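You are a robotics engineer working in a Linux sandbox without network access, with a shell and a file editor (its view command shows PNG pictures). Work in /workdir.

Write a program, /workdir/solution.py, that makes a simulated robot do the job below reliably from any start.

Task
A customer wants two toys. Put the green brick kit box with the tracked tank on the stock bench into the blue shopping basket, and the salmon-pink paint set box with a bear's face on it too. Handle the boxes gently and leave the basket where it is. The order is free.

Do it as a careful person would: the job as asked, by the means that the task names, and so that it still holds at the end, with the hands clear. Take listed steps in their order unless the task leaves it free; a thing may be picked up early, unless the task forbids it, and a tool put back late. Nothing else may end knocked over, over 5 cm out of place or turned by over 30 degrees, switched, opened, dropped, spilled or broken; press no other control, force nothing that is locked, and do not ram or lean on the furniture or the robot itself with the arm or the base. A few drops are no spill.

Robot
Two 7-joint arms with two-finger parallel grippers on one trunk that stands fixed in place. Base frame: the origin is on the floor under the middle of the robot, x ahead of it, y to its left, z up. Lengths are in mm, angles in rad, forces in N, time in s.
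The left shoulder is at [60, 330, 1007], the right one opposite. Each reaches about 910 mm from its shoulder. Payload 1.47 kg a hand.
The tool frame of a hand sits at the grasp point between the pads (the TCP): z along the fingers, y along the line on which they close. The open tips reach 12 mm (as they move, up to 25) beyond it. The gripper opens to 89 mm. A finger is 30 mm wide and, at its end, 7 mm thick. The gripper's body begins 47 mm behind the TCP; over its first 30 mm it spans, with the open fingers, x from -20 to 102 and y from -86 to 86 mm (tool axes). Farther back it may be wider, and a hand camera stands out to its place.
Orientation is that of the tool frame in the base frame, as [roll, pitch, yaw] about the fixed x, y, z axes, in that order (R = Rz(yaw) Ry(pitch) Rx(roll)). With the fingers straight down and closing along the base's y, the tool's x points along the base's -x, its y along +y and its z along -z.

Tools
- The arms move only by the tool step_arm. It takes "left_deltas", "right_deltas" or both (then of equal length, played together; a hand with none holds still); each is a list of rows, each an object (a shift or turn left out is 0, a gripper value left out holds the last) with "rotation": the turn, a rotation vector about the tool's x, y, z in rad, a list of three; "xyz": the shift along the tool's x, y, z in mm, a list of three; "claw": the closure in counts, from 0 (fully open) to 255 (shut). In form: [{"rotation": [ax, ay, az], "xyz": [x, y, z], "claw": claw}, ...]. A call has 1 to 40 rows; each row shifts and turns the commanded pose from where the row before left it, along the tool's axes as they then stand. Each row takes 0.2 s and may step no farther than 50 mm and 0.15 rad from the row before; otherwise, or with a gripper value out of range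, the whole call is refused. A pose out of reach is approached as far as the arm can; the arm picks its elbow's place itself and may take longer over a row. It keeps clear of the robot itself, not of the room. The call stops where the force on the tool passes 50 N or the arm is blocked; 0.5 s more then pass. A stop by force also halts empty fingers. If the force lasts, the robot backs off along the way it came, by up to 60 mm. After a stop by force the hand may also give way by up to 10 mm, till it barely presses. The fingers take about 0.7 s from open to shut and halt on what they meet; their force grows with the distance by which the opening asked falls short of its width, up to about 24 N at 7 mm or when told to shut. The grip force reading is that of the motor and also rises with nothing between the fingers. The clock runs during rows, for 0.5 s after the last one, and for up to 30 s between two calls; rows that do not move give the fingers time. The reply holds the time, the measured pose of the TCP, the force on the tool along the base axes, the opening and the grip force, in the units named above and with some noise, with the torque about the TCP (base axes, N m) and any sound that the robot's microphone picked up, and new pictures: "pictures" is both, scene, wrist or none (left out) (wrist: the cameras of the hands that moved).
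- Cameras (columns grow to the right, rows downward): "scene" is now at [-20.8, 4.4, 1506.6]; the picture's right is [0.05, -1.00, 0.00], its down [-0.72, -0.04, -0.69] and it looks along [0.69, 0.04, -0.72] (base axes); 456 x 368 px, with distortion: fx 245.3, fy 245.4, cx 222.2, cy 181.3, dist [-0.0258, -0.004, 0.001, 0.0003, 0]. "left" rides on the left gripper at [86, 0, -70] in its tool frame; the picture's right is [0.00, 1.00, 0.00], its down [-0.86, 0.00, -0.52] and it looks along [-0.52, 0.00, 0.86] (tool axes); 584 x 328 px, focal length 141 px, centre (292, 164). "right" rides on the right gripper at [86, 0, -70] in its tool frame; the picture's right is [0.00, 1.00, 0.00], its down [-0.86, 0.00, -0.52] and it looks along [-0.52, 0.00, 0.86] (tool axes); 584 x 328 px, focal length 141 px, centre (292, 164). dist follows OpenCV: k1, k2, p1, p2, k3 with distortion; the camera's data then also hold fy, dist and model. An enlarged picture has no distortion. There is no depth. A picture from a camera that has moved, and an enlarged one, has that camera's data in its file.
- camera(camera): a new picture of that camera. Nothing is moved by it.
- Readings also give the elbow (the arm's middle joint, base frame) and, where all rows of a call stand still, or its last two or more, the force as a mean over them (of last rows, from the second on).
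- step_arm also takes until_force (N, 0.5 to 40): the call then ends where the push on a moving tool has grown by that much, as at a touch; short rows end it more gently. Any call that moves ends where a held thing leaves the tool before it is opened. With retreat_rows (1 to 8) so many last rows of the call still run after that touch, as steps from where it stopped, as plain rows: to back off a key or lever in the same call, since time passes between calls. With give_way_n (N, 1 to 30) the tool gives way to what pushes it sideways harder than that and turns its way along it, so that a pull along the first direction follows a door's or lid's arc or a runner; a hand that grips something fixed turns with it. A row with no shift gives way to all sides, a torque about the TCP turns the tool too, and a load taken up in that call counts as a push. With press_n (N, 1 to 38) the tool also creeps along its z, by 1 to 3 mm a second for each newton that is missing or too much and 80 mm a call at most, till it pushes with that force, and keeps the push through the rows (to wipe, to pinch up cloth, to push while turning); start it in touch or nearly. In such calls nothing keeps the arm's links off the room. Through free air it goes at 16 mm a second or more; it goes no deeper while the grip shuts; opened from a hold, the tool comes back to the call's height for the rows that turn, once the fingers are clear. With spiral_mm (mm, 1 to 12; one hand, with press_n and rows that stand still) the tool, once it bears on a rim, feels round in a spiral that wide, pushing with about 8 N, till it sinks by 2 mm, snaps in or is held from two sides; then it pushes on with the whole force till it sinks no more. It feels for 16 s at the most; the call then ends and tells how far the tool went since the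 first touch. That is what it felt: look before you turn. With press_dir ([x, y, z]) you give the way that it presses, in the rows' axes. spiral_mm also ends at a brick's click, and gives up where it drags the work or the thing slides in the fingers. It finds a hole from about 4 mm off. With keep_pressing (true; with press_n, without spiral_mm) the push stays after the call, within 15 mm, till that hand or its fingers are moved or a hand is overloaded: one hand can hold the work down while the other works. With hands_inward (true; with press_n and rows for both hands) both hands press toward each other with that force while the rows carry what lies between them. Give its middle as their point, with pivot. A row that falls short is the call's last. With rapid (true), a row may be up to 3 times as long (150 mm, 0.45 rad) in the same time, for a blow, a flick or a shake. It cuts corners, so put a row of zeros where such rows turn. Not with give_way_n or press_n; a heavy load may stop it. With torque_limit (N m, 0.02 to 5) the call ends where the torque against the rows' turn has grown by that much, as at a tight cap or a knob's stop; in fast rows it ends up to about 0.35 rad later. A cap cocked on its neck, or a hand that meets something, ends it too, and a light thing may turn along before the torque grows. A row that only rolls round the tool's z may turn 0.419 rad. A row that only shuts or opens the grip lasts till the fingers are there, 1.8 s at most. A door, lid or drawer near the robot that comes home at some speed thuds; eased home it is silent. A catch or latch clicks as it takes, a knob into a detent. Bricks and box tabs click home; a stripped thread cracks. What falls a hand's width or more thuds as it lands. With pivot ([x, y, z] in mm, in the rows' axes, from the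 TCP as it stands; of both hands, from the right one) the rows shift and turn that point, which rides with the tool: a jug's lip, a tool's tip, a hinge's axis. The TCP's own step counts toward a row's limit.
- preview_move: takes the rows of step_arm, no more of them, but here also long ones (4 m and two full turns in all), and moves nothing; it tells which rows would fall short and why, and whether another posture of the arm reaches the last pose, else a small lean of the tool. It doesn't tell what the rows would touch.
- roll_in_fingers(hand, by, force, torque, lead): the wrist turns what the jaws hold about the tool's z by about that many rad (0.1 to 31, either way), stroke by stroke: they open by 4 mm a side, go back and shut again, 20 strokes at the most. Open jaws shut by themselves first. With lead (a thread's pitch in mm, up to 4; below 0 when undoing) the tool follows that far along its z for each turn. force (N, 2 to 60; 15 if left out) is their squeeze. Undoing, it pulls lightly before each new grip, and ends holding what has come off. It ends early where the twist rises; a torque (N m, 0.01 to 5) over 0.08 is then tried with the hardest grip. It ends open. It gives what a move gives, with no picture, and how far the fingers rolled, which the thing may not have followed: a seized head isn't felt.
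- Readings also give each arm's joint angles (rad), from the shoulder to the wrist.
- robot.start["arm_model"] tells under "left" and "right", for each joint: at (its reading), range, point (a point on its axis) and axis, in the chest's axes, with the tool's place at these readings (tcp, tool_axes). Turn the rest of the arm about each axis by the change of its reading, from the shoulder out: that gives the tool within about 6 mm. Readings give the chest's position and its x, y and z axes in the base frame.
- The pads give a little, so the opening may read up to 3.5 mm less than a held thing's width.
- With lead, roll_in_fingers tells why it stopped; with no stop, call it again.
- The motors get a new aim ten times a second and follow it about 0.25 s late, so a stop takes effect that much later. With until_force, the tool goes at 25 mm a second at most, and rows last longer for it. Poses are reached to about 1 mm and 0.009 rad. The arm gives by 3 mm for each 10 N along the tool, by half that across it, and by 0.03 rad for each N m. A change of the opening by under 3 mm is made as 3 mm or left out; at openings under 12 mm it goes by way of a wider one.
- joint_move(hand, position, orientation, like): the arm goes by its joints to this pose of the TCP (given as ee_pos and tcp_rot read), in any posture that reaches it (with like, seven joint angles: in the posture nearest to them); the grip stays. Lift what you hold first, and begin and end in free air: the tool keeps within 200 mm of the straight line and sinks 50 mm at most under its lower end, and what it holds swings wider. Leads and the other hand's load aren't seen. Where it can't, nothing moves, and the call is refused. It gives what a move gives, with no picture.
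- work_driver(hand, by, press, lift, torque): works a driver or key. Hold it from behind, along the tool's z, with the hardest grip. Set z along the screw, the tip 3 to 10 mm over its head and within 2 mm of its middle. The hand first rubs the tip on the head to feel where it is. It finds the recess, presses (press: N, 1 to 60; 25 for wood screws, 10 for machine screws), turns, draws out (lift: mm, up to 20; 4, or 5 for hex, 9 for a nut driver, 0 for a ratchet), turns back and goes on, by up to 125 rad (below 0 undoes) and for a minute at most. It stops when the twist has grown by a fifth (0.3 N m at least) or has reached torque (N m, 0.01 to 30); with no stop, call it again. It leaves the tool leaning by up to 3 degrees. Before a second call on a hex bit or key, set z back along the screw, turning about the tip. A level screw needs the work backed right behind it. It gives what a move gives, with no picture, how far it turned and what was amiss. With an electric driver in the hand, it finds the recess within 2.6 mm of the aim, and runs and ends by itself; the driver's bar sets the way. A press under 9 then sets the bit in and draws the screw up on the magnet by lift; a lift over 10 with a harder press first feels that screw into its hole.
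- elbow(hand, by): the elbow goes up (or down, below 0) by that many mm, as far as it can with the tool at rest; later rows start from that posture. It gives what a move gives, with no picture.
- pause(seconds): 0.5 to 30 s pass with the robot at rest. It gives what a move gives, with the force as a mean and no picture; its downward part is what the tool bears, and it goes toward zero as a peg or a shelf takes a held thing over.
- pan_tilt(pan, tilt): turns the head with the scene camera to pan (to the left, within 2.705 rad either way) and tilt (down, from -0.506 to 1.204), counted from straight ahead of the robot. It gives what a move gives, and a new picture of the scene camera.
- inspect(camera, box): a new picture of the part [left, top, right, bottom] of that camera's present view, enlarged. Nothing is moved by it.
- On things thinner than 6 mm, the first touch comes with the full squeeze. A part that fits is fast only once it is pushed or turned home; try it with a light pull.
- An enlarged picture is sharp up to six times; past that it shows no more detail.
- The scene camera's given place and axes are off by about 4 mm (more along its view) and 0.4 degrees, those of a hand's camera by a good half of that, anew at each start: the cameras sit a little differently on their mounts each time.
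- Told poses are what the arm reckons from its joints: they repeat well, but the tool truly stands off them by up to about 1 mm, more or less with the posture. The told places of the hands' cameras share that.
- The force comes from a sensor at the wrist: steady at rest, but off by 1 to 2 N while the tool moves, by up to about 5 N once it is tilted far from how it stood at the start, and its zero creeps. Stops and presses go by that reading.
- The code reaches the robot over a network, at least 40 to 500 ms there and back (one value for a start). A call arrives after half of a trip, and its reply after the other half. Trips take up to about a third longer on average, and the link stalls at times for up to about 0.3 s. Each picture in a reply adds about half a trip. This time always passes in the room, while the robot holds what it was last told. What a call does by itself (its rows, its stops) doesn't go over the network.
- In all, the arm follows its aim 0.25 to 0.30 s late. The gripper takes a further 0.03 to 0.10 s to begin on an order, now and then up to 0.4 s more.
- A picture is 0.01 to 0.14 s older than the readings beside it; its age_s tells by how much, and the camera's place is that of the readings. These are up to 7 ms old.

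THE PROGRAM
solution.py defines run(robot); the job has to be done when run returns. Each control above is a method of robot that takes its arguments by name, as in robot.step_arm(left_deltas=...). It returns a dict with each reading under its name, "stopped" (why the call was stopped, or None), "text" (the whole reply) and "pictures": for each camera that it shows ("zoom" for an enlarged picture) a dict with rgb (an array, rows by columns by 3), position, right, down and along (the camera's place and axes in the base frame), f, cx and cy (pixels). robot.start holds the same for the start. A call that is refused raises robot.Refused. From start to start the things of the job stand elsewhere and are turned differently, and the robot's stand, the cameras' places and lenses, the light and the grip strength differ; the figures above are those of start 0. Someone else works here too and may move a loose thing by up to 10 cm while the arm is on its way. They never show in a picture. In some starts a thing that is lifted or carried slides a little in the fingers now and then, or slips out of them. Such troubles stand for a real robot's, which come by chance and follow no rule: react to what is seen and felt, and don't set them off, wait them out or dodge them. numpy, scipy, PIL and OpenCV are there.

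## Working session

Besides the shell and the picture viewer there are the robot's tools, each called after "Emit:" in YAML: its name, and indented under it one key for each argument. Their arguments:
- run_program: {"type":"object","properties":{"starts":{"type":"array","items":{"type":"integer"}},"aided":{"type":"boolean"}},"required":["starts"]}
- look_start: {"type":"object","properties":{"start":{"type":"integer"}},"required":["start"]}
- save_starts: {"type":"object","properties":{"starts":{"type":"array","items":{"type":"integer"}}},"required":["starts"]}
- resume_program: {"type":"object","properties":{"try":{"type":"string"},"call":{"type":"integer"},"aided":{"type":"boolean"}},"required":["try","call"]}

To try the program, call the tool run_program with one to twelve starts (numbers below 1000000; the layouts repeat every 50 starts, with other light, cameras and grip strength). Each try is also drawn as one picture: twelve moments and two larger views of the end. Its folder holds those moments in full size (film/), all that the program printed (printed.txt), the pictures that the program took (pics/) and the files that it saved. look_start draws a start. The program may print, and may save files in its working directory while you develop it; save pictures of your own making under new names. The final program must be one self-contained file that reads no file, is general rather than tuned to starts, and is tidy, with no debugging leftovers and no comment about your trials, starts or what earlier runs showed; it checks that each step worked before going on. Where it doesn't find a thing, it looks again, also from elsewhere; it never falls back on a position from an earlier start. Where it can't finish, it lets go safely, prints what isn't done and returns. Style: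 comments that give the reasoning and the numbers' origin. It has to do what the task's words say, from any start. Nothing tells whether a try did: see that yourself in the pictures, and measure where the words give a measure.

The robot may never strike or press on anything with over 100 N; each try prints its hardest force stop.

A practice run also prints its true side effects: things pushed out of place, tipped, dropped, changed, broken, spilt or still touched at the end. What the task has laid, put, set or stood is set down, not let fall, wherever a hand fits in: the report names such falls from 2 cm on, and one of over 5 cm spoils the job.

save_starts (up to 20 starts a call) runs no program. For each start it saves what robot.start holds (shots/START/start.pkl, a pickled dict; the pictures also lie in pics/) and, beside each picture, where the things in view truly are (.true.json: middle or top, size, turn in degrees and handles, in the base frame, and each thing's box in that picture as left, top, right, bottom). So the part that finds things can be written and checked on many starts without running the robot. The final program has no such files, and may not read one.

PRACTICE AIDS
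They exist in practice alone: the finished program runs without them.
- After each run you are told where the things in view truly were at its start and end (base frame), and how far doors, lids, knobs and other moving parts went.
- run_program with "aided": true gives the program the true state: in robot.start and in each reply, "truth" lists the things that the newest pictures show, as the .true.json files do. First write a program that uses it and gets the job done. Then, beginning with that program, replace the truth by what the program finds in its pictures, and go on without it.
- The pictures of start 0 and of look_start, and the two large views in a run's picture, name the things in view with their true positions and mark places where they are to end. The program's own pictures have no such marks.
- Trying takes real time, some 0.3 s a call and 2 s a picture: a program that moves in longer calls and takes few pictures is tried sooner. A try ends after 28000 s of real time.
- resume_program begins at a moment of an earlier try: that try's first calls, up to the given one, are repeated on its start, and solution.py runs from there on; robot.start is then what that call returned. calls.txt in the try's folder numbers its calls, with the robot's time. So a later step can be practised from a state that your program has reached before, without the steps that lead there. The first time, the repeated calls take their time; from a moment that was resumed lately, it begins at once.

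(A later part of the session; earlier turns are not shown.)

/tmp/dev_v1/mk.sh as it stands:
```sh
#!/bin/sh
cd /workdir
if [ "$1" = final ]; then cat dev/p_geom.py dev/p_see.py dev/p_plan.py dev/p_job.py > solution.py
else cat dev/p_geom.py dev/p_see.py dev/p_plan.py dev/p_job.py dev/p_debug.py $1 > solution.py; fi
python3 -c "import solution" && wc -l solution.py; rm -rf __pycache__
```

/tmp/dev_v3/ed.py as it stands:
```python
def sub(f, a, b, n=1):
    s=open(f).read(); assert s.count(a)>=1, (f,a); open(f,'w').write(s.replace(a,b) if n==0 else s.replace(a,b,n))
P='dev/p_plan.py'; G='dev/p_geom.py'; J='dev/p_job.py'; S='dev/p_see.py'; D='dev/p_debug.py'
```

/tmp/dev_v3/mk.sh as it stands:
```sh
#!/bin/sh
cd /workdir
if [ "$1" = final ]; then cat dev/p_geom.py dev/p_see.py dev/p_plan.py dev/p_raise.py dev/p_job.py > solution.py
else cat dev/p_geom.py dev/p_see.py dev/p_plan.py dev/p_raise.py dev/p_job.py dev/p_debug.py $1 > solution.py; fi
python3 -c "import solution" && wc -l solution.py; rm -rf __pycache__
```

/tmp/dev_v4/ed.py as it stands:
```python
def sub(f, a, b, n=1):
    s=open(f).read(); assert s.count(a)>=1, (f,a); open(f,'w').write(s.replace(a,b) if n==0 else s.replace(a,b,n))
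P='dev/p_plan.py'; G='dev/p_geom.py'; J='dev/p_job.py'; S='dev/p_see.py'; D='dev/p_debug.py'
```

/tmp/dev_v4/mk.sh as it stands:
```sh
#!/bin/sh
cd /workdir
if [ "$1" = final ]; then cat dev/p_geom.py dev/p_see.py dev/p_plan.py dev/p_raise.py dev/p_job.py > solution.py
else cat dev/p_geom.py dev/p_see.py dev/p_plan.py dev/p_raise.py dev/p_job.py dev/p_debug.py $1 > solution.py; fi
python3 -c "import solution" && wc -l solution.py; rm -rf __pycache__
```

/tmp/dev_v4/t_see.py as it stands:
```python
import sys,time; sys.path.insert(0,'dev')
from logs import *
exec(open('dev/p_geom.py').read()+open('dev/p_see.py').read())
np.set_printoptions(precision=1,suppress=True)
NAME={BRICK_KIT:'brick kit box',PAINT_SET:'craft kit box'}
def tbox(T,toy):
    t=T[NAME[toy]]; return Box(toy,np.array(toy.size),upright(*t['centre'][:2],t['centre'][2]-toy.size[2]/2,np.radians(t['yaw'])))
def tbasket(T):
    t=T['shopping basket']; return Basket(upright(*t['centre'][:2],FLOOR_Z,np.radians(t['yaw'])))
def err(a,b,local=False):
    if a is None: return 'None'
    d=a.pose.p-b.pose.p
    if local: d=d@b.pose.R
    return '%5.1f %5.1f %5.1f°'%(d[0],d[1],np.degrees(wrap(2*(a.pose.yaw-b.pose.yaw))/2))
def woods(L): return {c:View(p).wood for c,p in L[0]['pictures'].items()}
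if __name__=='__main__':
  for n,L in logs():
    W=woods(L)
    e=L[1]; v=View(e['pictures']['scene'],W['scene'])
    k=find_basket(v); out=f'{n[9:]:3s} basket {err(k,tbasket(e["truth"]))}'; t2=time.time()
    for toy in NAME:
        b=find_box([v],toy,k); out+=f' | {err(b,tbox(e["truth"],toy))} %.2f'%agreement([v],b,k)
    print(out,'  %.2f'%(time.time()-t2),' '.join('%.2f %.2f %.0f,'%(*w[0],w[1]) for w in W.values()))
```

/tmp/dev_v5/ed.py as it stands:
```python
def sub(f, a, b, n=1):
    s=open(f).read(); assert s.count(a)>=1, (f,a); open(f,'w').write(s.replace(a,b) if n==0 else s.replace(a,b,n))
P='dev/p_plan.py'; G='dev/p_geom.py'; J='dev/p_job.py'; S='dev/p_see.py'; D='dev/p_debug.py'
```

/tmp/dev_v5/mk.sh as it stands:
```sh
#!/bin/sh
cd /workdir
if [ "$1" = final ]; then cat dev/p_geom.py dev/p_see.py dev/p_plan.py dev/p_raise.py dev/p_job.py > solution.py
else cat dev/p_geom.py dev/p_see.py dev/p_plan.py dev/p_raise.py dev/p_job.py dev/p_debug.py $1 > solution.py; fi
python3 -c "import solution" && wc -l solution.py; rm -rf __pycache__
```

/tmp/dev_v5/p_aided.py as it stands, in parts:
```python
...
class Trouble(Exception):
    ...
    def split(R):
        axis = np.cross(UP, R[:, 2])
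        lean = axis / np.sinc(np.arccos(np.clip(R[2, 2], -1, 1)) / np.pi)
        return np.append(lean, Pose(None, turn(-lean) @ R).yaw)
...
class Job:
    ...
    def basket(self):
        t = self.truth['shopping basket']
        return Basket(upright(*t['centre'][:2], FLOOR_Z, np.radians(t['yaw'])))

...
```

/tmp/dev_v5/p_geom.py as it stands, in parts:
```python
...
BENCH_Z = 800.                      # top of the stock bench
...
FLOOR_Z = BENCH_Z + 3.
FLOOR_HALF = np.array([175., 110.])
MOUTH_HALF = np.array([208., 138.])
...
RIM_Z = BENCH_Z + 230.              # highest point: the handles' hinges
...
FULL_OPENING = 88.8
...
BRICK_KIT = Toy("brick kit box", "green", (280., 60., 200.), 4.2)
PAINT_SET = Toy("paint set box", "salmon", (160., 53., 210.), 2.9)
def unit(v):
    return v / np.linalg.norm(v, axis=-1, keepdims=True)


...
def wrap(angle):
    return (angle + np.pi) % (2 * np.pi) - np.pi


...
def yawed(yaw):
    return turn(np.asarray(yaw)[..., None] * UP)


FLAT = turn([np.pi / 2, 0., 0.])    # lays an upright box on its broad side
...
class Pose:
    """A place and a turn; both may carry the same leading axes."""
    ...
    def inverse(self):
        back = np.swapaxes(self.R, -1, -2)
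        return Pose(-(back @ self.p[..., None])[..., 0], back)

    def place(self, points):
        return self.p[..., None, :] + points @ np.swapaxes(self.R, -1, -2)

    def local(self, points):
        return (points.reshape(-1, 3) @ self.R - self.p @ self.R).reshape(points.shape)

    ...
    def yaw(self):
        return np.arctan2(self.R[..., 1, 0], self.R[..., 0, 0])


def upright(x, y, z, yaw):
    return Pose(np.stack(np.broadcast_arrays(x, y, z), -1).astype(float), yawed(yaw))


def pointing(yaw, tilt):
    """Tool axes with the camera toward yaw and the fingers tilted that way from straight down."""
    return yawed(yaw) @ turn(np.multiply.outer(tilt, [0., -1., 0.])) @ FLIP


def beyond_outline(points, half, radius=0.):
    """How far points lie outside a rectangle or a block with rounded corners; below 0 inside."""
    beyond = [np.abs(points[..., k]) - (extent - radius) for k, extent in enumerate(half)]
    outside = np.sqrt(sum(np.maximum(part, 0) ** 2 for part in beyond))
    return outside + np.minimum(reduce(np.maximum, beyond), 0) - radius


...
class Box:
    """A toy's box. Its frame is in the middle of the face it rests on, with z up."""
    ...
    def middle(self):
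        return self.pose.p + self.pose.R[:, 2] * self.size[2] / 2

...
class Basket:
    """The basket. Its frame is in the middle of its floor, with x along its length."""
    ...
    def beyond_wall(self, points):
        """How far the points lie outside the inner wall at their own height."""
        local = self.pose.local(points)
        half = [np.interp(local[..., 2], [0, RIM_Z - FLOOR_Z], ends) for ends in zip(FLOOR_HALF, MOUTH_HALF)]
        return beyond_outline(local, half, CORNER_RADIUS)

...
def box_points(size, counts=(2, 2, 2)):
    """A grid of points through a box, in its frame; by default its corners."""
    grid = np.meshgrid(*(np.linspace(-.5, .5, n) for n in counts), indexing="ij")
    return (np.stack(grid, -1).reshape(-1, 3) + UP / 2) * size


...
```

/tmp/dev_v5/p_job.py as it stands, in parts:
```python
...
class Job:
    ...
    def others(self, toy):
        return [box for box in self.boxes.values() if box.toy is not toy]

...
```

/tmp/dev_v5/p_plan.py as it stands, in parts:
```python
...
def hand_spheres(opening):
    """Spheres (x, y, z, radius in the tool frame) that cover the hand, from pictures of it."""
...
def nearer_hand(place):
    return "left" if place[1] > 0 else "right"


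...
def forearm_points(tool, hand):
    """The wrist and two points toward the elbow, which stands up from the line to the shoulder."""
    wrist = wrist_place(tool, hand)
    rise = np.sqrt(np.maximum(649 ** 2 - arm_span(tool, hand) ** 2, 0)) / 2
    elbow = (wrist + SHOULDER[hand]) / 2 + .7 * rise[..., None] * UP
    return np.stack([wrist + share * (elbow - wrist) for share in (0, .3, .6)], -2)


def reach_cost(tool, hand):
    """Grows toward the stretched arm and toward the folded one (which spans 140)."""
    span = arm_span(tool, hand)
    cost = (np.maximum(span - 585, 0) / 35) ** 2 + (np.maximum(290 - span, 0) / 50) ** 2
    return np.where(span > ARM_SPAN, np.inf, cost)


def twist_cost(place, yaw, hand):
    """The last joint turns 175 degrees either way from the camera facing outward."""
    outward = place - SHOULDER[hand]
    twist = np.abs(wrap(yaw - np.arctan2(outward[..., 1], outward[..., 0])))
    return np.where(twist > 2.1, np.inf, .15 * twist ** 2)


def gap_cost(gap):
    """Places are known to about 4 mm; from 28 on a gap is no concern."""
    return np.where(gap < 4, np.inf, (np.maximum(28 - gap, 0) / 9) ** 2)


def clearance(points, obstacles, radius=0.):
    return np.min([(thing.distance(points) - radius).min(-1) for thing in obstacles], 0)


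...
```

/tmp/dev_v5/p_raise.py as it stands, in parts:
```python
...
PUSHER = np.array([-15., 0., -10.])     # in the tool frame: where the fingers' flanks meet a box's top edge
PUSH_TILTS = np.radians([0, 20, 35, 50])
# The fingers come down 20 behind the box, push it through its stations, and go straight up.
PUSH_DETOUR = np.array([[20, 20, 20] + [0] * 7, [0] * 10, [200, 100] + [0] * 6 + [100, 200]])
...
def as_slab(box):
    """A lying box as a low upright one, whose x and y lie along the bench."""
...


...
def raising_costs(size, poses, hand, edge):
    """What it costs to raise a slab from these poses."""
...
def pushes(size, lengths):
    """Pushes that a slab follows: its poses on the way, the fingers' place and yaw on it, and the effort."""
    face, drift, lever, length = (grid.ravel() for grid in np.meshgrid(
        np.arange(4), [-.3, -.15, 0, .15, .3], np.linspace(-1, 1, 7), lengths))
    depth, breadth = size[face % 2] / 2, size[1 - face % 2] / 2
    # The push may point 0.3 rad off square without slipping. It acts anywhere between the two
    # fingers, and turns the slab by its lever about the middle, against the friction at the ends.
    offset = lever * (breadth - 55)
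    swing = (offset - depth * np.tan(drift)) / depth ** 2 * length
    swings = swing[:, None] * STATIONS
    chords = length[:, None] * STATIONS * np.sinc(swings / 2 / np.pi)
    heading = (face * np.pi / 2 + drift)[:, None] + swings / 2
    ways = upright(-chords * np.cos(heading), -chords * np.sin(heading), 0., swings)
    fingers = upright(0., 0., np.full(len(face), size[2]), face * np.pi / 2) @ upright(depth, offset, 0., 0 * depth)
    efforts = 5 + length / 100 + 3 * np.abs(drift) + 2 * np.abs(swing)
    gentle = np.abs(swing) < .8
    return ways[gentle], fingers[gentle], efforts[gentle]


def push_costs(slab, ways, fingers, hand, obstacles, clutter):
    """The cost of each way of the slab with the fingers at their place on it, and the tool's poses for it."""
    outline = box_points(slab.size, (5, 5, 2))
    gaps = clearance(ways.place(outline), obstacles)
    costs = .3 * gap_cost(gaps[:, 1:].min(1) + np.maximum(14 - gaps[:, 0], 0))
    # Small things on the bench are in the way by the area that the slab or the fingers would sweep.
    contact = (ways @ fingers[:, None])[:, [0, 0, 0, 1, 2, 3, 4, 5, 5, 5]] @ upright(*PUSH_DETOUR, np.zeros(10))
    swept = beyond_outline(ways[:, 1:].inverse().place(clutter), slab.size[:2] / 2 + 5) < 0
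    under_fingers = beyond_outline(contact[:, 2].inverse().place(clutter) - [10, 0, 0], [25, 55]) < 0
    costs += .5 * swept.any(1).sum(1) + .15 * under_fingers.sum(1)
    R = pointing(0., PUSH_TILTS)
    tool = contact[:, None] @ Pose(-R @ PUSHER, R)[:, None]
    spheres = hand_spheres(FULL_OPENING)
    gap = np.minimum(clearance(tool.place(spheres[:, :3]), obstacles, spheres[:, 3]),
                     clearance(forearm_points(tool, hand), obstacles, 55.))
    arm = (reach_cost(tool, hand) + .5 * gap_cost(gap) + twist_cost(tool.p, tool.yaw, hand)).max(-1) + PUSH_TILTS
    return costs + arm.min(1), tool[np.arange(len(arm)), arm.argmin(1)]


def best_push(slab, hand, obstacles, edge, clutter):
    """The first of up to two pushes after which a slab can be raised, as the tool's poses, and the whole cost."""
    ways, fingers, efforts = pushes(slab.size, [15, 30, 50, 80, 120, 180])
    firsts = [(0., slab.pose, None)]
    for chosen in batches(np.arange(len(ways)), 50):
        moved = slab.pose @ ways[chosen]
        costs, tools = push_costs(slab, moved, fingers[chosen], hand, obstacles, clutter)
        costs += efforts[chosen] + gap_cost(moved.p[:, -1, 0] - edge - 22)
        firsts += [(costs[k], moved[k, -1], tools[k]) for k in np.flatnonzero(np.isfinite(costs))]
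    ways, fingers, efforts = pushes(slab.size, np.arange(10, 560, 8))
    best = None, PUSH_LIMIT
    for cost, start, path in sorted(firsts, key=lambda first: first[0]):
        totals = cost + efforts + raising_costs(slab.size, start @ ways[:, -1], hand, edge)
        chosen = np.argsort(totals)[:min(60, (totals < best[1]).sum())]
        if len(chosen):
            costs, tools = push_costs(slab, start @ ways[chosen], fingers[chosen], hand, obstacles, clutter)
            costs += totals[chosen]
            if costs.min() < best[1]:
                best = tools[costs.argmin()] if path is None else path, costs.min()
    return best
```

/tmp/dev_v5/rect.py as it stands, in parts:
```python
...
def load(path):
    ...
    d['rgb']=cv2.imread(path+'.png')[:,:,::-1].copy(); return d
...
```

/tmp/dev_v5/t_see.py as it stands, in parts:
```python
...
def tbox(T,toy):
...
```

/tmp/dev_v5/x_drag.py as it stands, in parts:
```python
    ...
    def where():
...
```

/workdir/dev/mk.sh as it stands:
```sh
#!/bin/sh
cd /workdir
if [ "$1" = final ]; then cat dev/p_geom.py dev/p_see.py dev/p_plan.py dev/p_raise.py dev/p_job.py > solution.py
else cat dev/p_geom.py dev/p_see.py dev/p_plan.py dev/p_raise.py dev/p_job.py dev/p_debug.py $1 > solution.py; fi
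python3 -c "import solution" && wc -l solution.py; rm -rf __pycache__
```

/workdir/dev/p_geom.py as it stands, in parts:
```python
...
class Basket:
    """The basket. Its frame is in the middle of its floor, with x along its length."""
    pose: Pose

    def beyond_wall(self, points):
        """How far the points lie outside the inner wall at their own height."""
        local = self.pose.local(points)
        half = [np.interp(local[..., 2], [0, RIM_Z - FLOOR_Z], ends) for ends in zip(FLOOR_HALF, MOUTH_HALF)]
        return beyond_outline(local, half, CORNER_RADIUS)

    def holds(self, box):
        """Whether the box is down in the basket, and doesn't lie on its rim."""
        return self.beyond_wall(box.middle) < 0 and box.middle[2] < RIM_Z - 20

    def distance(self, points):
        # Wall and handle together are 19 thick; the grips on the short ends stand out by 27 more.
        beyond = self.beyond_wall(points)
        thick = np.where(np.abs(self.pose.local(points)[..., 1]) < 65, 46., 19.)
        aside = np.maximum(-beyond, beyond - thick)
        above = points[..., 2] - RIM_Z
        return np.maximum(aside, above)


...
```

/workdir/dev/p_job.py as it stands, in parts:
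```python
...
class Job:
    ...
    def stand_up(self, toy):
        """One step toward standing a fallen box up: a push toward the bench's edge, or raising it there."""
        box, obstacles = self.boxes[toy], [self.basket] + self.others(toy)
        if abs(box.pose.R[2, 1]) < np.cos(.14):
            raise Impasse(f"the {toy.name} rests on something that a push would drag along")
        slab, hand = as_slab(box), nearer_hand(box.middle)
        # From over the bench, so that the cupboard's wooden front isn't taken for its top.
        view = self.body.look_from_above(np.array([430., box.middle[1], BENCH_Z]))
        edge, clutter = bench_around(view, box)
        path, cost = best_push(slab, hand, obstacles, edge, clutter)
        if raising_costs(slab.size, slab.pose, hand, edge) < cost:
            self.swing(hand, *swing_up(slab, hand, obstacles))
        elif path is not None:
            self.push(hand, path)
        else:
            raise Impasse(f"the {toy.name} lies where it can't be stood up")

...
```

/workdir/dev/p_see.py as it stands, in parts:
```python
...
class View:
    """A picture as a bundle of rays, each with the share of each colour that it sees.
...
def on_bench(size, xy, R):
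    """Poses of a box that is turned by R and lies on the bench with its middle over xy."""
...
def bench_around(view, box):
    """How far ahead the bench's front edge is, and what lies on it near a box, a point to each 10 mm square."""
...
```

```bash
cd /workdir && export OMP_NUM_THREADS=1 && cat > /tmp/t8.py <<'E'
import sys; sys.path.insert(0,'dev')
from t_see import *
exec(open('dev/p_plan.py').read()+open('dev/p_raise.py').read())
L=pickle.load(open('runs/043_start33/log2.pkl','rb')); 
e=next(e for e in L if 'stand_up' in e['tag']); T=e['truth']; T={**L[-1]['truth'],**T}
size=np.array(BRICK_KIT.size); box=Box(BRICK_KIT,size,on_bench(size,np.array([674.3,-267.2]),yawed(0.)@FLAT))
k=Basket(upright(649,-44.5,FLOOR_Z,0.)); other=Box(PAINT_SET,np.array(PAINT_SET.size),upright(732,319,800,-.64))
edge,cl=bench_around(View(e['pictures']['right']),box); slab=as_slab(box); hand='right'; obstacles=[k,other]
ways, fingers, efforts = pushes(slab.size, [15, 30, 50, 80, 120, 180])
moved=slab.pose@ways
outline = box_points(slab.size, (5, 5, 2))
gaps = clearance(moved.place(outline), obstacles); print('start gap',gaps[0,0])
c1 = .3 * gap_cost(gaps[:, 1:].min(1) + np.maximum(14 - gaps[:, 0], 0))
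c,tools=push_costs(slab,moved,fingers,hand,obstacles,cl[:1]*0); c2,_=push_costs(slab,moved,fingers,hand,obstacles,cl)
for f in range(4):
    m=np.abs(wrap(fingers.yaw-f*np.pi/2))<.1; print(f,m.sum(),'slab ok',np.isfinite(c1[m]).sum(),'arm ok',np.isfinite(c[m]).sum(),np.sort(c2[m])[:5])
for i in np.argsort(c2+efforts)[:12]: print(fingers.p[i],np.degrees(fingers.yaw[i]).round(),moved.p[i,-1],np.degrees(moved.yaw[i,-1]).round(),'%.1f %.1f %.1f %.1f'%(c1[i],c[i],c2[i],efforts[i]))
PUSH_LIMIT=500; p,c=best_push(slab,hand,obstacles,edge,cl); print(c,p and (p.p[2],p.p[-3]))
im=np.full((500,500,3),255,np.uint8); px=lambda q: np.int32(np.stack([250-(q[...,1]+268)*.55,500-(q[...,0]-130)*.55],-1))
def poly(pose,half,c): cv2.polylines(im,[px(pose.place(np.array([[1,1,0],[1,-1,0],[-1,-1,0],[-1,1,0],[1,1,0]])*[half[0],half[1],0]))],True,c)
[cv2.circle(im,tuple(map(int,q)),1,(90,90,90)) for q in px(cl)]; poly(k.pose,MOUTH_HALF+19,(255,0,0)); poly(k.pose,FLOOR_HALF+19,(255,0,0)); poly(slab.pose,slab.size/2,(0,150,0)); cv2.polylines(im,[px(np.array([[edge,-900],[edge,900]]))],False,(0,0,0))
cv2.imwrite('pics/v1.png',im)
E
python3 /tmp/t8.py
```

```text
start gap -6.4609112197118606
0 208 slab ok 205 arm ok 45 [2. 2. 2. 2. 2.]
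1 176 slab ok 176 arm ok 0 [inf inf inf inf inf]
2 208 slab ok 208 arm ok 0 [inf inf inf inf inf]
3 176 slab ok 165 arm ok 74 [1.3 1.4 1.4 1.4 1.4]
[ -28.3 -100.    60. ] -90.0 [ 674.6 -252.2  800. ] -2.0 1.0 1.4 1.4 5.2
[ -56.7 -100.    60. ] -90.0 [ 674.9 -252.2  800. ] -5.0 1.0 1.4 1.4 5.3
[ -85. -100.   60.] -90.0 [ 675.3 -252.2  800. ] -7.0 1.1 1.5 1.5 5.4
[ -28.3 -100.    60. ] -90.0 [ 676.7 -252.4  800. ] -1.0 1.1 1.4 1.4 5.6
[ -56.7 -100.    60. ] -90.0 [ 677.  -252.4  800. ] -4.0 1.0 1.4 1.4 5.7
[ -28.3 -100.    60. ] -90.0 [ 672.5 -252.3  800. ] -4.0 1.0 1.4 1.4 5.7
[140. -45.  60.] 0.0 [ 659.3 -266.9  800. ] -2.0 1.1 2.0 2.0 5.2
[ -85. -100.   60.] -90.0 [ 677.3 -252.5  800. ] -6.0 1.0 1.4 1.4 5.8
[ -56.7 -100.    60. ] -90.0 [ 672.9 -252.3  800. ] -6.0 1.0 1.4 1.4 5.8
[  -0. -100.   60.] -90.0 [ 674.3 -252.2  800. ] 0.0 1.1 2.1 2.1 5.2
[ -28.3 -100.    60. ] -90.0 [ 678.7 -252.9  800. ] 0.0 1.0 1.4 1.4 6.1
[ -56.7 -100.    60. ] -90.0 [ 679. -253.  800.] -2.0 1.1 1.4 1.4 6.1
500 None
```

View /workdir/pics/v1.png

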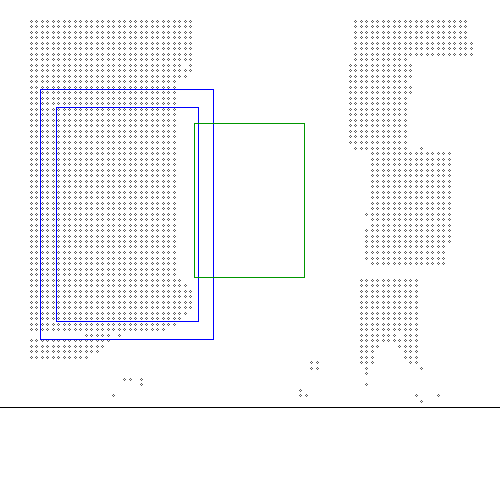

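```bash
cd /workdir && export OMP_NUM_THREADS=1 && cat > /tmp/lay.py <<'E'
import sys; sys.path.insert(0,'dev')
from t_see import *
LAY={}
for f in sorted(glob.glob('runs/0*/log2.pkl')):
    n=int(f.split('start')[1].split('/')[0])%50
    if n in LAY or not (int(f[5:8]) in (8,9,31,32,33)): continue
    L=pickle.load(open(f,'rb')); T={**L[2]['truth'],**L[1]['truth']}
    try: LAY[n]=[(*T[k]['centre'][:2],T[k]['yaw']) for k in ('brick kit box','shopping basket','craft kit box')]
    except KeyError: pass
txt='''20 560 -403 17 577 -52 -1 555 304 -138;21 788 -295 161 650 -50 0 551 190 154;22 681 -223 -7 650 0 0 848 262 68;23 863 -431 174 650 -100 0 638 176 -2;24 468 -377 157 836 -31 -174 567 251 -31;25 875 -382 -10 728 18 170 569 363 76;26 743 -292 -29 558 -24 1 528 324 19;27 547 -451 -173 634 -175 -15 546 194 151;28 647 -307 178 671 49 144 596 442 5;29 423 -291 10 644 26 -3 531 328 -112;30 722 -310 -12 643 -15 173 576 268 82;31 596 -319 -126 706 -8 1 741 325 -159;32 743 -396 9 700 -100 0 847 220 45;33 824 -322 149 650 -50 0 736 321 143;34 648 -369 -20 636 -92 -6 563 231 84;35 734 -353 -25 528 24 -172 438 322 -148;36 817 -413 2 832 1 -123 425 169 22;37 922 -326 9 700 -50 0 452 158 5;38 631 -358 154 700 -100 0 892 207 -168;39 469 -261 -177 650 0 0 508 235 -156'''
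for t in txt.split(';'):
    a=list(map(float,t.split())); LAY[int(a[0])]=[tuple(a[1:4]),tuple(a[4:7]),tuple(a[7:10])]
L=pickle.load(open('runs/043_start33/log2.pkl','rb')); e=next(e for e in L if 'stand_up' in e['tag'])
size=np.array(BRICK_KIT.size); box=Box(BRICK_KIT,size,on_bench(size,np.array([674.3,-267.2]),yawed(0.)@FLAT))
edge,cl=bench_around(View(e['pictures']['right']),box); cl=cl[(cl[:,1]<-420)&(cl[:,0]>390)]
pickle.dump((LAY,cl),open('dev/layouts.pkl','wb')); print(sorted(LAY),len(cl))
E
python3 /tmp/lay.py
cat > dev/t_falls.py <<'E'
# plausible falls on the known layouts: is there a way to stand the box up?
import sys,os,pickle,time; import numpy as np
exec(''.join(open(f).read() for f in ('dev/p_geom.py','dev/p_see.py','dev/p_plan.py',os.environ.get('RAISE','dev/p_raise.py'))))
from multiprocessing import Pool
np.set_printoptions(precision=0,suppress=True)
LAY,CL=pickle.load(open('dev/layouts.pkl','rb'))
def cases():
    for n,(b,k,p) in sorted(LAY.items()):
        rng=np.random.default_rng(n); basket=Basket(upright(k[0],k[1],FLOOR_Z,np.radians(k[2])))
        for toy,t in ((BRICK_KIT,b),(PAINT_SET,p)):
            for side in (-1,1):
                size=np.array(toy.size); yaw=np.radians(t[2]); c=np.array([*t[:2],0])+yawed(yaw)[:,1]*side*110+np.append(rng.normal(0,20,2),0)-[25,0,0]; yaw+=rng.normal(0,.15)
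                for i in range(200):
                    box=Box(toy,size,on_bench(size,c,yawed(yaw)@FLAT))
                    if basket.beyond_wall(box.pose.place(box_points(size,(9,2,9)))).min()>12: break
                    c=c+2*unit((c-basket.pose.p)*[1,1,0])
                cl=CL+[0,min(0,b[1]+322)*.7,0]
                tag='basket' if i else 'free'
                if (beyond_outline(as_slab(box).pose.local(cl),size[[0,2]]/2)<-10).any(): tag='packs'
                if c[0]<320 or c[0]>1000 or c[1]>560: tag='off'
                if i>60: tag='leans'
                other=[Box(PAINT_SET,np.array(PAINT_SET.size),upright(p[0],p[1],BENCH_Z,np.radians(p[2])))] if toy is BRICK_KIT else []
                yield f'{n}{toy.colour[0]}{side:+d}',tag,box,[basket]+other,cl
def work(a):
    name,tag,box,obs,cl=a
    if tag not in('basket','free'): return name,tag,None,0,box.middle[:2]
    t0=time.time(); slab=as_slab(box); hand=nearer_hand(box.middle); cl=cl[np.abs(cl[:,1]-box.middle[1])<400]
    if len(cl)==0: cl=np.zeros((1,3))
    path,cost=best_push(slab,hand,obs,299,cl); cost=min(cost,raising_costs(slab.size,slab.pose,hand,299))
    return name,tag,cost if cost<PUSH_LIMIT else np.inf,time.time()-t0,box.middle[:2]
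if __name__=='__main__':
    R=Pool(2).map(work,list(cases()),1); pickle.dump(R,open(sys.argv[1],'wb'))
    for tag in ('free','basket','packs','off','leans'):
        for c in 'gs':
            r=[x for x in R if x[1]==tag and c in x[0]]
            print(tag,c,len(r),'' if tag not in('free','basket') else f'solved {sum(np.isfinite(x[2]) for x in r)} tmax {max(x[3] for x in r):.0f} '+' '.join(f'{x[0]}{x[4]}' for x in r if not np.isfinite(x[2])))
E
time python3 dev/t_falls.py /tmp/falls0.pkl
```

```text
[0, 1, 2, 3, 4, 5, 6, 7, 8, 9, 10, 11, 12, 13, 14, 15, 16, 17, 18, 19, 20, 21, 22, 23, 24, 25, 26, 27, 28, 29, 30, 31, 32, 33, 34, 35, 36, 37, 38, 39] 804
free g 12 solved 9 tmax 5 1g-1[ 855. -229.] 14g-1[ 740. -206.] 25g+1[ 824. -273.]
free s 64 solved 54 tmax 3 3s-1[516. 270.] 10s-1[813. 292.] 16s+1[816. 365.] 20s+1[622. 221.] 22s-1[944. 246.] 29s+1[595. 280.] 31s+1[737. 258.] 32s-1[933. 152.] 37s-1[385.  18.] 38s-1[821. 333.]
basket g 21 solved 14 tmax 5 23g-1[ 887. -345.] 26g+1[ 868. -208.] 30g+1[ 740. -272.] 33g-1[ 930. -297.] 35g+1[ 779. -233.] 36g+1[ 777. -318.] 37g+1[ 968. -256.]
basket s 12 solved 5 tmax 3 5s-1[684. 247.] 6s+1[677. 209.] 12s+1[481. 199.] 13s-1[898. 167.] 23s-1[619. 142.] 26s-1[535. 236.] 38s+1[928. 138.]
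packs g 39 
packs s 0 
off g 0 
off s 2 
leans g 8 
leans s 2 
real	1m30.813s
user	2m52.970s
sys	0m3.450s
```

```bash
cd /workdir && export OMP_NUM_THREADS=1 && python3 - <<'E'
import sys; sys.path.insert(0,'dev')
from ed import *
R='dev/p_raise.py'
sub(R,'''    """Pushes that a slab follows: its poses on the way, the fingers' place and yaw on it, and the effort."""''',
'''    """Pushes that a slab follows: its poses on the way, the fingers' places on it for each stance, and the effort."""''')
sub(R,'''    # The push may point 0.3 rad off square without slipping. It acts anywhere between the two
    # fingers, and turns the slab by its lever about the middle, against the friction at the ends.
    offset = lever * (breadth - 55)
''','''    # The push may point 0.3 rad off square without slipping. It turns the slab by its
    # lever about the middle, against the friction at the ends.
    room = breadth - 55         # the fingers stand 48 to each side, and both have to be on the face
    offset = lever * room
''')
sub(R,'''    fingers = upright(0., 0., np.full(len(face), size[2]), face * np.pi / 2) @ upright(depth, offset, 0., 0 * depth)
''','''    across = np.clip(offset + PUSH_ASIDE[:, None], -room, room).T
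    faces = upright(0., 0., np.full(len(face), size[2]), face * np.pi / 2)
    fingers = faces[:, None] @ upright(depth[:, None], across, 0., 0 * across)
''')
sub(R,'''PUSH_TILTS = np.radians([0, 20, 35, 50])
''','''# Stances: the hand may tilt, and stand aside from the push, which acts anywhere between the two fingers.
PUSH_TILTS, PUSH_ASIDE = np.repeat(np.radians([0, 20, 35, 50]), 3), np.tile([0., -36., 36.], 4)
''')
s=open(R).read(); a=s.index('def push_costs'); b=s.index('def best_push')
s=s[:a]+'''def push_costs(slab, ways, fingers, hand, obstacles, clutter):
    """The cost of each way of the slab in its best stance, and the tool's poses for it."""
    outline = box_points(slab.size, (5, 5, 2))
    gaps = clearance(ways.place(outline), obstacles)
    costs = .3 * gap_cost(gaps[:, 1:].min(1) + np.maximum(14 - gaps[:, 0], 0))
    # Small things on the bench are in the way by the area that the slab or the fingers would sweep.
    swept = beyond_outline(ways[:, 1:].inverse().place(clutter), slab.size[:2] / 2 + 5) < 0
    costs += .5 * swept.any(1).sum(1)
    stations = ways[:, None, [0, 0, 0, 1, 2, 3, 4, 5, 5, 5]]
    contact = stations @ fingers[:, :, None] @ upright(*PUSH_DETOUR, np.zeros(10))
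    under_fingers = beyond_outline(contact[:, :, 2].inverse().place(clutter) - [10, 0, 0], [25, 55]) < 0
    R = pointing(0., PUSH_TILTS)
    tool = contact @ Pose(-R @ PUSHER, R)[:, None]
    spheres = hand_spheres(FULL_OPENING)
    gap = np.minimum(clearance(tool.place(spheres[:, :3]), obstacles, spheres[:, 3]),
                     clearance(forearm_points(tool, hand), obstacles, 55.))
    stances = (reach_cost(tool, hand) + .5 * gap_cost(gap) + twist_cost(tool.p, tool.yaw, hand)).max(-1)
    stances += .15 * under_fingers.sum(-1) + PUSH_TILTS + np.abs(PUSH_ASIDE) / 18
    return costs + stances.min(1), tool[np.arange(len(stances)), stances.argmin(1)]


'''+s[b:]
open(R,'w').write(s)
sub(G,'''        thick = np.where(np.abs(self.pose.local(points)[..., 1]) < 65, 46., 19.)
        aside = np.maximum(-beyond, beyond - thick)
        above = points[..., 2] - RIM_Z
        return np.maximum(aside, above)
''','''        thick = np.where(np.abs(self.pose.local(points)[..., 1]) < 65, 46., 19.)
        aside = beyond - thick if self.solid else np.maximum(-beyond, beyond - thick)
        return np.maximum(aside, points[..., 2] - RIM_Z)
''')
sub(G,'''    """The basket. Its frame is in the middle of its floor, with x along its length."""
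    pose: Pose
''','''    """The basket. Its frame is in the middle of its floor, with x along its length."""
    pose: Pose
    solid: bool = False     # for work beside it, where its inside is no free room
''')
sub(J,'''self.boxes[toy], [self.basket] + self.others(toy)
        if abs''','''self.boxes[toy], [replace(self.basket, solid=True)] + self.others(toy)
        if abs''')
sub('dev/t_falls.py','[basket]+other,cl','[replace(basket,solid=True)]+other,cl')
E
time python3 dev/t_falls.py /tmp/falls1.pkl; cat > /tmp/t9.py <<'E'
import sys; sys.path.insert(0,'dev')
exec(open('dev/t_falls.py').read().split("if __name__")[0])
size=np.array(BRICK_KIT.size); box=Box(BRICK_KIT,size,on_bench(size,np.array([674.3,-267.2]),yawed(0.)@FLAT))
k=Basket(upright(649,-44.5,FLOOR_Z,0.),True); other=Box(PAINT_SET,np.array(PAINT_SET.size),upright(732,319,800,-.64))
p,c=best_push(as_slab(box),'right',[k,other],299,CL); print(c,p and (p.p[2],p.p[-3]))
E
python3 /tmp/t9.py
```

```text
free g 12 solved 9 tmax 14 1g-1[ 855. -229.] 14g-1[ 740. -206.] 25g+1[ 824. -273.]
free s 64 solved 57 tmax 6 10s-1[813. 292.] 16s+1[816. 365.] 22s-1[944. 246.] 29s+1[595. 280.] 32s-1[933. 152.] 37s-1[385.  18.] 38s-1[821. 333.]
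basket g 21 solved 15 tmax 11 23g-1[ 887. -345.] 26g+1[ 868. -208.] 33g-1[ 930. -297.] 35g+1[ 779. -233.] 36g+1[ 777. -318.] 37g+1[ 968. -256.]
basket s 12 solved 9 tmax 3 6s+1[677. 209.] 13s-1[898. 167.] 38s+1[928. 138.]
packs g 39 
packs s 0 
off g 0 
off s 2 
leans g 8 
leans s 2 
12.608009052587942 (array([ 852., -303.,  860.]), array([ 542., -303.,  860.]))
real	2m0.162s
user	3m47.494s
sys	0m6.224s
```

```bash
cd /workdir && export OMP_NUM_THREADS=1 && cat > /tmp/t10.py <<'E'
import sys; sys.path.insert(0,'dev')
exec(open('dev/t_falls.py').read().split("if __name__")[0])
import cv2
PUSH_LIMIT=200.
bad={r[0] for r in pickle.load(open('/tmp/falls1.pkl','rb')) if r[2] is not None and not np.isfinite(r[2])}
C=[c for c in cases() if c[0] in bad]
R=Pool(2).map(work,C,1); ims=[]
for (name,tag,box,obs,cl),r in zip(C,R):
    im=np.full((240,240,3),255,np.uint8); px=lambda q: np.int32(np.stack([120-(q[...,1]-box.middle[1])*.27,240-(q[...,0]-230)*.27],-1))
    def poly(pose,half,c): cv2.polylines(im,[px(pose.place(np.array([[1,1,0],[1,-1,0],[-1,-1,0],[-1,1,0],[1,1,0]])*[half[0],half[1],0]))],True,c)
    slab=as_slab(box); k=obs[0]
    [cv2.circle(im,tuple(map(int,q)),0,(90,90,90)) for q in px(cl)]; poly(k.pose,MOUTH_HALF+19,(255,0,0)); poly(slab.pose,slab.size/2,(0,150,0)); cv2.polylines(im,[px(np.array([[299,-900],[299,900]]))],False,(0,0,0))
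    cv2.putText(im,f'{name} {r[2]:.0f}',(5,15),0,.5,(0,0,255)); cv2.rectangle(im,(0,0),(239,239),(200,200,200)); ims.append(im)
ims+=[ims[0]*0]*(-len(ims)%5)
cv2.imwrite('pics/v1.png',np.vstack([np.hstack(ims[i:i+5]) for i in range(0,len(ims),5)]))
E
python3 /tmp/t10.py
```

```text
(no output)
```

View /workdir/pics/v1.png

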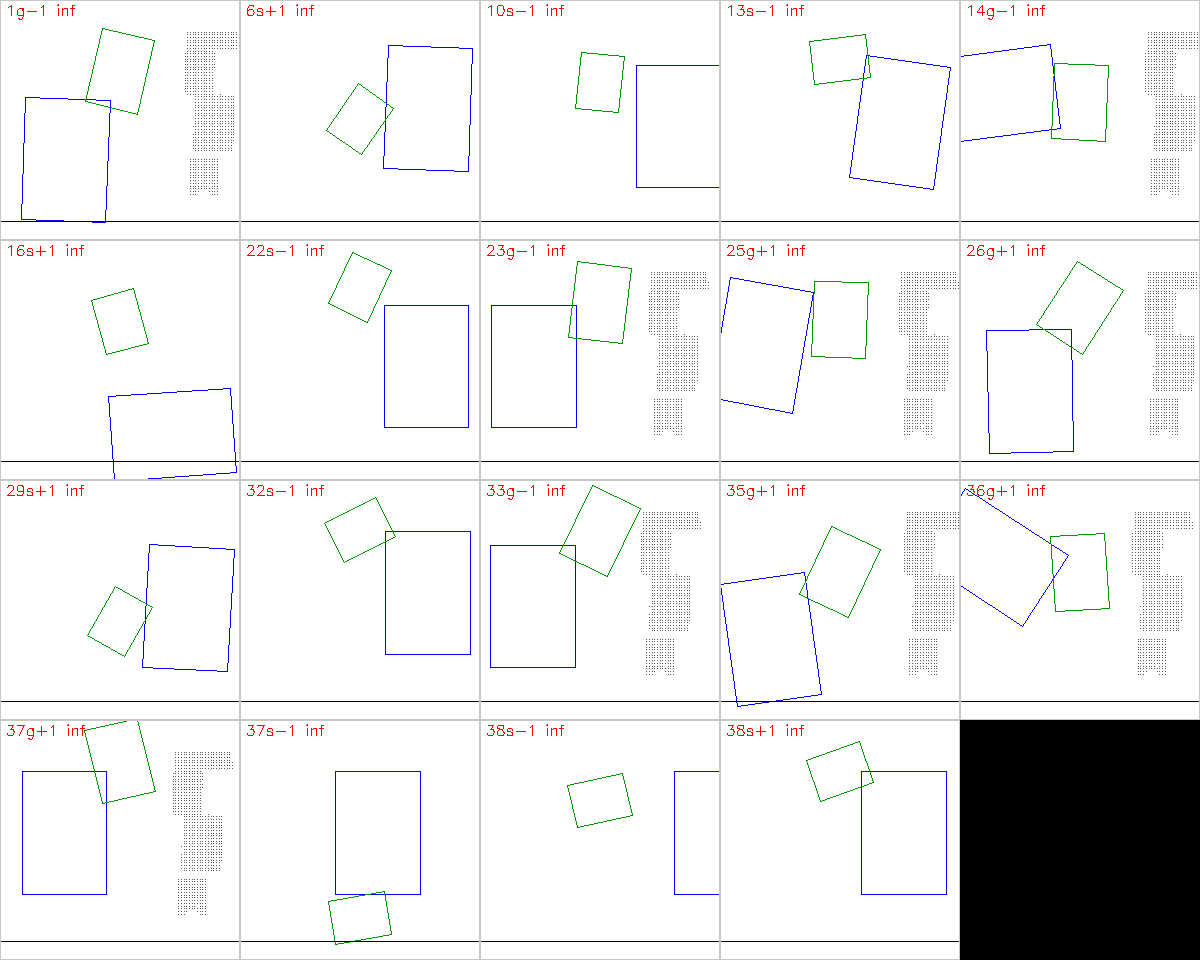

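```bash
cd /workdir && dev/mk.sh
```

```text
1356 solution.py
```

Emit:
resume_program:
  try: "042_start33"
  call: 39
  aided: true

```text
start 33: the program ran to its end; ended at 617 s after 94 calls; force stops 0; side effects: kit tank on the floor; kit tank was dropped, not set down; picture: runs/044_start33/film.png
truly, at the start (base frame, mm): brick kit box middle [824.0, -322.0, 900.0], turned 149.0 degrees; shopping basket middle [650.0, -50.0, 908.0], turned 0.0 degrees; craft kit box middle [736.0, 321.0, 905.0], turned 143.0 degrees; left basket handle middle [484.0, -50.0, 1021.0], turned to -0.0 degrees (shut 0.0, open 97.0); sticky hand toy middle [455.0, -520.0, 814.0], turned -90.0 degrees
truly, at the end (base frame, mm): brick kit box middle [297.0, -868.0, 143.0], turned 1.0 degrees; shopping basket middle [650.0, -50.0, 908.0], turned 0.0 degrees; craft kit box middle [594.0, -37.0, 908.0], turned 151.0 degrees
truly, parts that move: left basket handle turns from 0 (shut) to 97 (open) degrees: -0 at the start, -0 to -0 on the way, -0 at the end; right basket handle turns from 0 (shut) to 97 (open) degrees: -0 at the start, -0 to -0 on the way, -0 at the end; top bench drawer unit drawer slides from 0 (shut) to 475 (open) mm: 0 at the start, 0 to 0 on the way, 0 at the end
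```

```bash
cd /workdir && grep -v -E "agree|handles" runs/044_start33/printed.txt | head -60 | cut -c1-230
```

```text
  1  128.9 r park<park_both<survey<w    [330, -520, 1269] F [0.2, 0.3, -4.3] w 59.7 21.0 el [-43, -279, 1282] q7 -0.7 
        truth [('brick', [326.0, -521.0, 1183.0], -180.0, 5), ('shopp', [650.0, -50.0, 908.0], 0.0, 0), ('craft', [736.0, 321.0, 905.0], 143.0, 0)]
  3  131.8 r fingers<travel<look_from_a [330, -520, 1270] F [0.3, -0.3, -0.3] w 88.7 0.0 el [-43, -280, 1282] q7 -0.7 
  4  136.2 r travel<look_from_above<sur [595, -72, 1232] F [0.6, -0.5, 0.0] w 88.7 0.1 el [82, -301, 1302] q7 -0.1 
        truth [('brick', [297.0, -868.0, 143.0], 1.0, 90), ('shopp', [650.0, -50.0, 908.0], 0.0, 0), ('craft', [736.0, 321.0, 905.0], 143.0, 0)]
  6  163.7 r travel<look_from_above<sur [555, -740, 1228] F [0.2, -0.5, 0.4] w 88.7 0.1 el [123, -385, 1293] q7 0.0 
        truth [('brick', [297.0, -868.0, 143.0], 1.0, 90), ('shopp', [650.0, -50.0, 908.0], 0.0, 0), ('craft', [736.0, 321.0, 905.0], 143.0, 0)]
  8  196.9 r travel<look_from_above<sur [350, -347, 1230] F [0.6, -0.7, -0.5] w 88.7 0.1 el [-141, -204, 1187] q7 -0.3 
        truth [('brick', [297.0, -868.0, 143.0], 1.0, 90), ('shopp', [650.0, -50.0, 908.0], 0.0, 0), ('craft', [736.0, 321.0, 905.0], 143.0, 0)]
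 10  200.7 r travel<look_from_above<sur [750, -349, 1232] F [0.1, -0.7, -0.1] w 88.7 0.1 el [199, -370, 1267] q7 0.2 
        truth [('brick', [297.0, -868.0, 143.0], 1.0, 90), ('shopp', [650.0, -50.0, 908.0], 0.0, 0), ('craft', [736.0, 321.0, 905.0], 143.0, 0)]
 12  203.5 r park<look_from_above<surve [331, -520, 1270] F [0.0, -0.1, -0.1] w 88.7 0.0 el [-43, -279, 1282] q7 -0.6 
 13  205.5 l travel<look_from_above<sur [350, 347, 1229] F [0.0, 0.2, -0.6] w 88.7 0.0 el [-142, 206, 1187] q7 -0.3 
        truth [('brick', [297.0, -868.0, 143.0], 1.0, 90), ('shopp', [650.0, -50.0, 908.0], 0.0, 0), ('craft', [736.0, 321.0, 905.0], 143.0, 0)]
 15  208.9 l travel<look_from_above<sur [751, 348, 1231] F [0.0, 0.5, -0.6] w 88.7 0.1 el [199, 369, 1267] q7 0.1 
        truth [('brick', [297.0, -868.0, 143.0], 1.0, 90), ('shopp', [650.0, -50.0, 908.0], 0.0, 0), ('craft', [736.0, 321.0, 905.0], 143.0, 0)]
SURVEY basket [649.1 -50.6 803. ] yaw 0.2 tilt 0 | salmon [732.1 319.6 905. ] yaw -36.1 tilt 0 h210
Looking again: the brick kit box isn't in sight
 17  241.6 l park<park_both<survey<w    [331, 519, 1270] F [0.0, 0.3, 0.0] w 88.7 0.1 el [-42, 281, 1282] q7 -0.6 
        truth [('brick', [297.0, -868.0, 143.0], 1.0, 90), ('shopp', [650.0, -50.0, 908.0], 0.0, 0), ('craft', [736.0, 321.0, 905.0], 143.0, 0)]
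 19  248.6 r travel<look_from_above<sur [591, -72, 1230] F [0.4, -0.1, -0.2] w 88.7 0.0 el [78, -300, 1303] q7 -0.1 
        truth [('brick', [297.0, -868.0, 143.0], 1.0, 90), ('shopp', [650.0, -50.0, 908.0], 0.0, 0), ('craft', [736.0, 321.0, 905.0], 143.0, 0)]
 21  282.1 r travel<look_from_above<sur [351, -347, 1230] F [0.1, -0.5, -0.2] w 88.7 0.1 el [-155, -239, 1192] q7 -0.2 
        truth [('brick', [297.0, -868.0, 143.0], 1.0, 90), ('shopp', [650.0, -50.0, 908.0], 0.0, 0), ('craft', [736.0, 321.0, 905.0], 143.0, 0)]
 23  285.7 r travel<look_from_above<sur [750, -350, 1232] F [0.0, -0.4, 0.1] w 88.7 0.0 el [196, -358, 1270] q7 0.1 
        truth [('brick', [297.0, -868.0, 143.0], 1.0, 90), ('shopp', [650.0, -50.0, 908.0], 0.0, 0), ('craft', [736.0, 321.0, 905.0], 143.0, 0)]
 25  288.5 r park<look_from_above<surve [331, -520, 1270] F [-0.2, -0.2, -0.1] w 88.7 0.0 el [-44, -283, 1282] q7 -0.6 
 26  291.3 l travel<look_from_above<sur [349, 347, 1230] F [-0.1, 0.5, -0.2] w 88.7 0.1 el [-142, 205, 1186] q7 -0.3 
        truth [('brick', [297.0, -868.0, 143.0], 1.0, 90), ('shopp', [650.0, -50.0, 908.0], 0.0, 0), ('craft', [736.0, 321.0, 905.0], 143.0, 0)]
 28  294.8 l travel<look_from_above<sur [750, 349, 1231] F [0.1, 0.5, -0.1] w 88.7 0.0 el [198, 369, 1268] q7 0.2 
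        truth [('brick', [297.0, -868.0, 143.0], 1.0, 90), ('shopp', [650.0, -50.0, 908.0], 0.0, 0), ('craft', [736.0, 321.0, 905.0], 143.0, 0)]
SURVEY basket [648.5 -50.3 803. ] yaw 0.2 tilt 0 | salmon [730.8 318.5 905. ] yaw -36.7 tilt 0 h210
Looking again: the brick kit box isn't in sight
 30  326.9 l park<park_both<survey<w    [330, 520, 1270] F [0.0, 0.4, 0.5] w 88.7 0.1 el [-43, 280, 1282] q7 -0.6 
        truth [('brick', [297.0, -868.0, 143.0], 1.0, 90), ('shopp', [650.0, -50.0, 908.0], 0.0, 0), ('craft', [736.0, 321.0, 905.0], 143.0, 0)]
 32  333.9 r travel<look_from_above<sur [594, -73, 1232] F [0.6, -0.5, -0.3] w 88.7 0.1 el [79, -300, 1303] q7 -0.1 
        truth [('brick', [297.0, -868.0, 143.0], 1.0, 90), ('shopp', [650.0, -50.0, 908.0], 0.0, 0), ('craft', [736.0, 321.0, 905.0], 143.0, 0)]
 34  365.9 r travel<look_from_above<sur [349, -346, 1230] F [0.5, -0.8, -0.5] w 88.7 0.1 el [-156, -236, 1189] q7 -0.2 
        truth [('brick', [297.0, -868.0, 143.0], 1.0, 90), ('shopp', [650.0, -50.0, 908.0], 0.0, 0), ('craft', [736.0, 321.0, 905.0], 143.0, 0)]
 36  369.6 r travel<look_from_above<sur [750, -350, 1228] F [-0.1, -0.4, 0.0] w 88.7 0.1 el [197, -357, 1270] q7 0.1 
        truth [('brick', [297.0, -868.0, 143.0], 1.0, 90), ('shopp', [650.0, -50.0, 908.0], 0.0, 0), ('craft', [736.0, 321.0, 905.0], 143.0, 0)]
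 38  371.8 r park<look_from_above<surve [330, -520, 1270] F [0.1, -0.6, -0.4] w 88.7 0.1 el [-44, -279, 1281] q7 -0.6 
 39  373.8 l travel<look_from_above<sur [350, 347, 1230] F [0.5, 0.6, -0.3] w 88.7 0.1 el [-142, 205, 1187] q7 -0.3 
        truth [('brick', [297.0, -868.0, 143.0], 1.0, 90), ('shopp', [650.0, -50.0, 908.0], 0.0, 0), ('craft', [736.0, 321.0, 905.0], 143.0, 0)]
 41  377.3 l travel<look_from_above<sur [750, 347, 1232] F [0.0, 1.0, 0.0] w 88.7 0.1 el [197, 371, 1268] q7 0.2 
        truth [('brick', [297.0, -868.0, 143.0], 1.0, 90), ('shopp', [650.0, -50.0, 908.0], 0.0, 0), ('craft', [736.0, 321.0, 905.0], 143.0, 0)]
SURVEY basket [648.9 -50.6 803. ] yaw 0.2 tilt 0 | salmon [731.3 318.7 905. ] yaw -36.4 tilt 0 h210
Looking again: the brick kit box isn't in sight
 43  409.4 l park<park_both<survey<w    [330, 520, 1270] F [0.5, 0.6, 0.2] w 88.7 0.0 el [-42, 280, 1282] q7 -0.6 
        truth [('brick', [297.0, -868.0, 143.0], 1.0, 90), ('shopp', [650.0, -50.0, 908.0], 0.0, 0), ('craft', [736.0, 321.0, 905.0], 143.0, 0)]
 45  415.4 l travel<look_from_above<sur [596, -23, 1231] F [0.6, 0.4, 0.4] w 88.7 0.0 el [145, 306, 1291] q7 0.1 
        truth [('brick', [297.0, -868.0, 143.0], 1.0, 90), ('shopp', [650.0, -50.0, 908.0], 0.0, 0), ('craft', [736.0, 321.0, 905.0], 143.0, 0)]
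 47  448.6 l travel<look_from_above<sur [682, 325, 1230] F [0.0, 0.4, -0.4] w 88.7 0.1 el [121, 334, 1298] q7 0.0 
        truth [('brick', [297.0, -868.0, 143.0], 1.0, 90), ('shopp', [650.0, -50.0, 908.0], 0.0, 0), ('craft', [736.0, 321.0, 905.0], 143.0, 0)]
SURVEY basket [648.3 -49.5 803. ] yaw 0.2 tilt 0 | salmon [732.8 321.5 905. ] yaw -37.1 tilt 0 h210
PLAN salmon left cost 1.2/1.7 tilt 28.0 [-14.   0. 191.] askew 0.0 [[0.0, 0.0, 100.0], [0.0, 0.0, 50.0]] [-58.  14.] -30.0
 49  464.8 l travel<approach<advance    [699, 345, 1098] F [0.4, 0.0, 0.2] w 88.7 0.1 el [186, 387, 1271] q7 -0.8 
        truth [('brick', [297.0, -868.0, 143.0], 1.0, 90), ('shopp', [650.0, -50.0, 908.0], 0.0, 0), ('craft', [736.0, 321.0, 905.0], 143.0, 0)]
 51  466.3 l fingers<approach<advance   [699, 346, 1098] F [0.7, 0.5, 0.4] w 76.8 0.1 el [186, 387, 1270] q7 -0.8 
 52  467.4 l approach<advance           [709, 339, 1054] F [0.7, 0.5, 0.5] w 76.8 0.1 el [196, 391, 1265] q7 -0.8 
```

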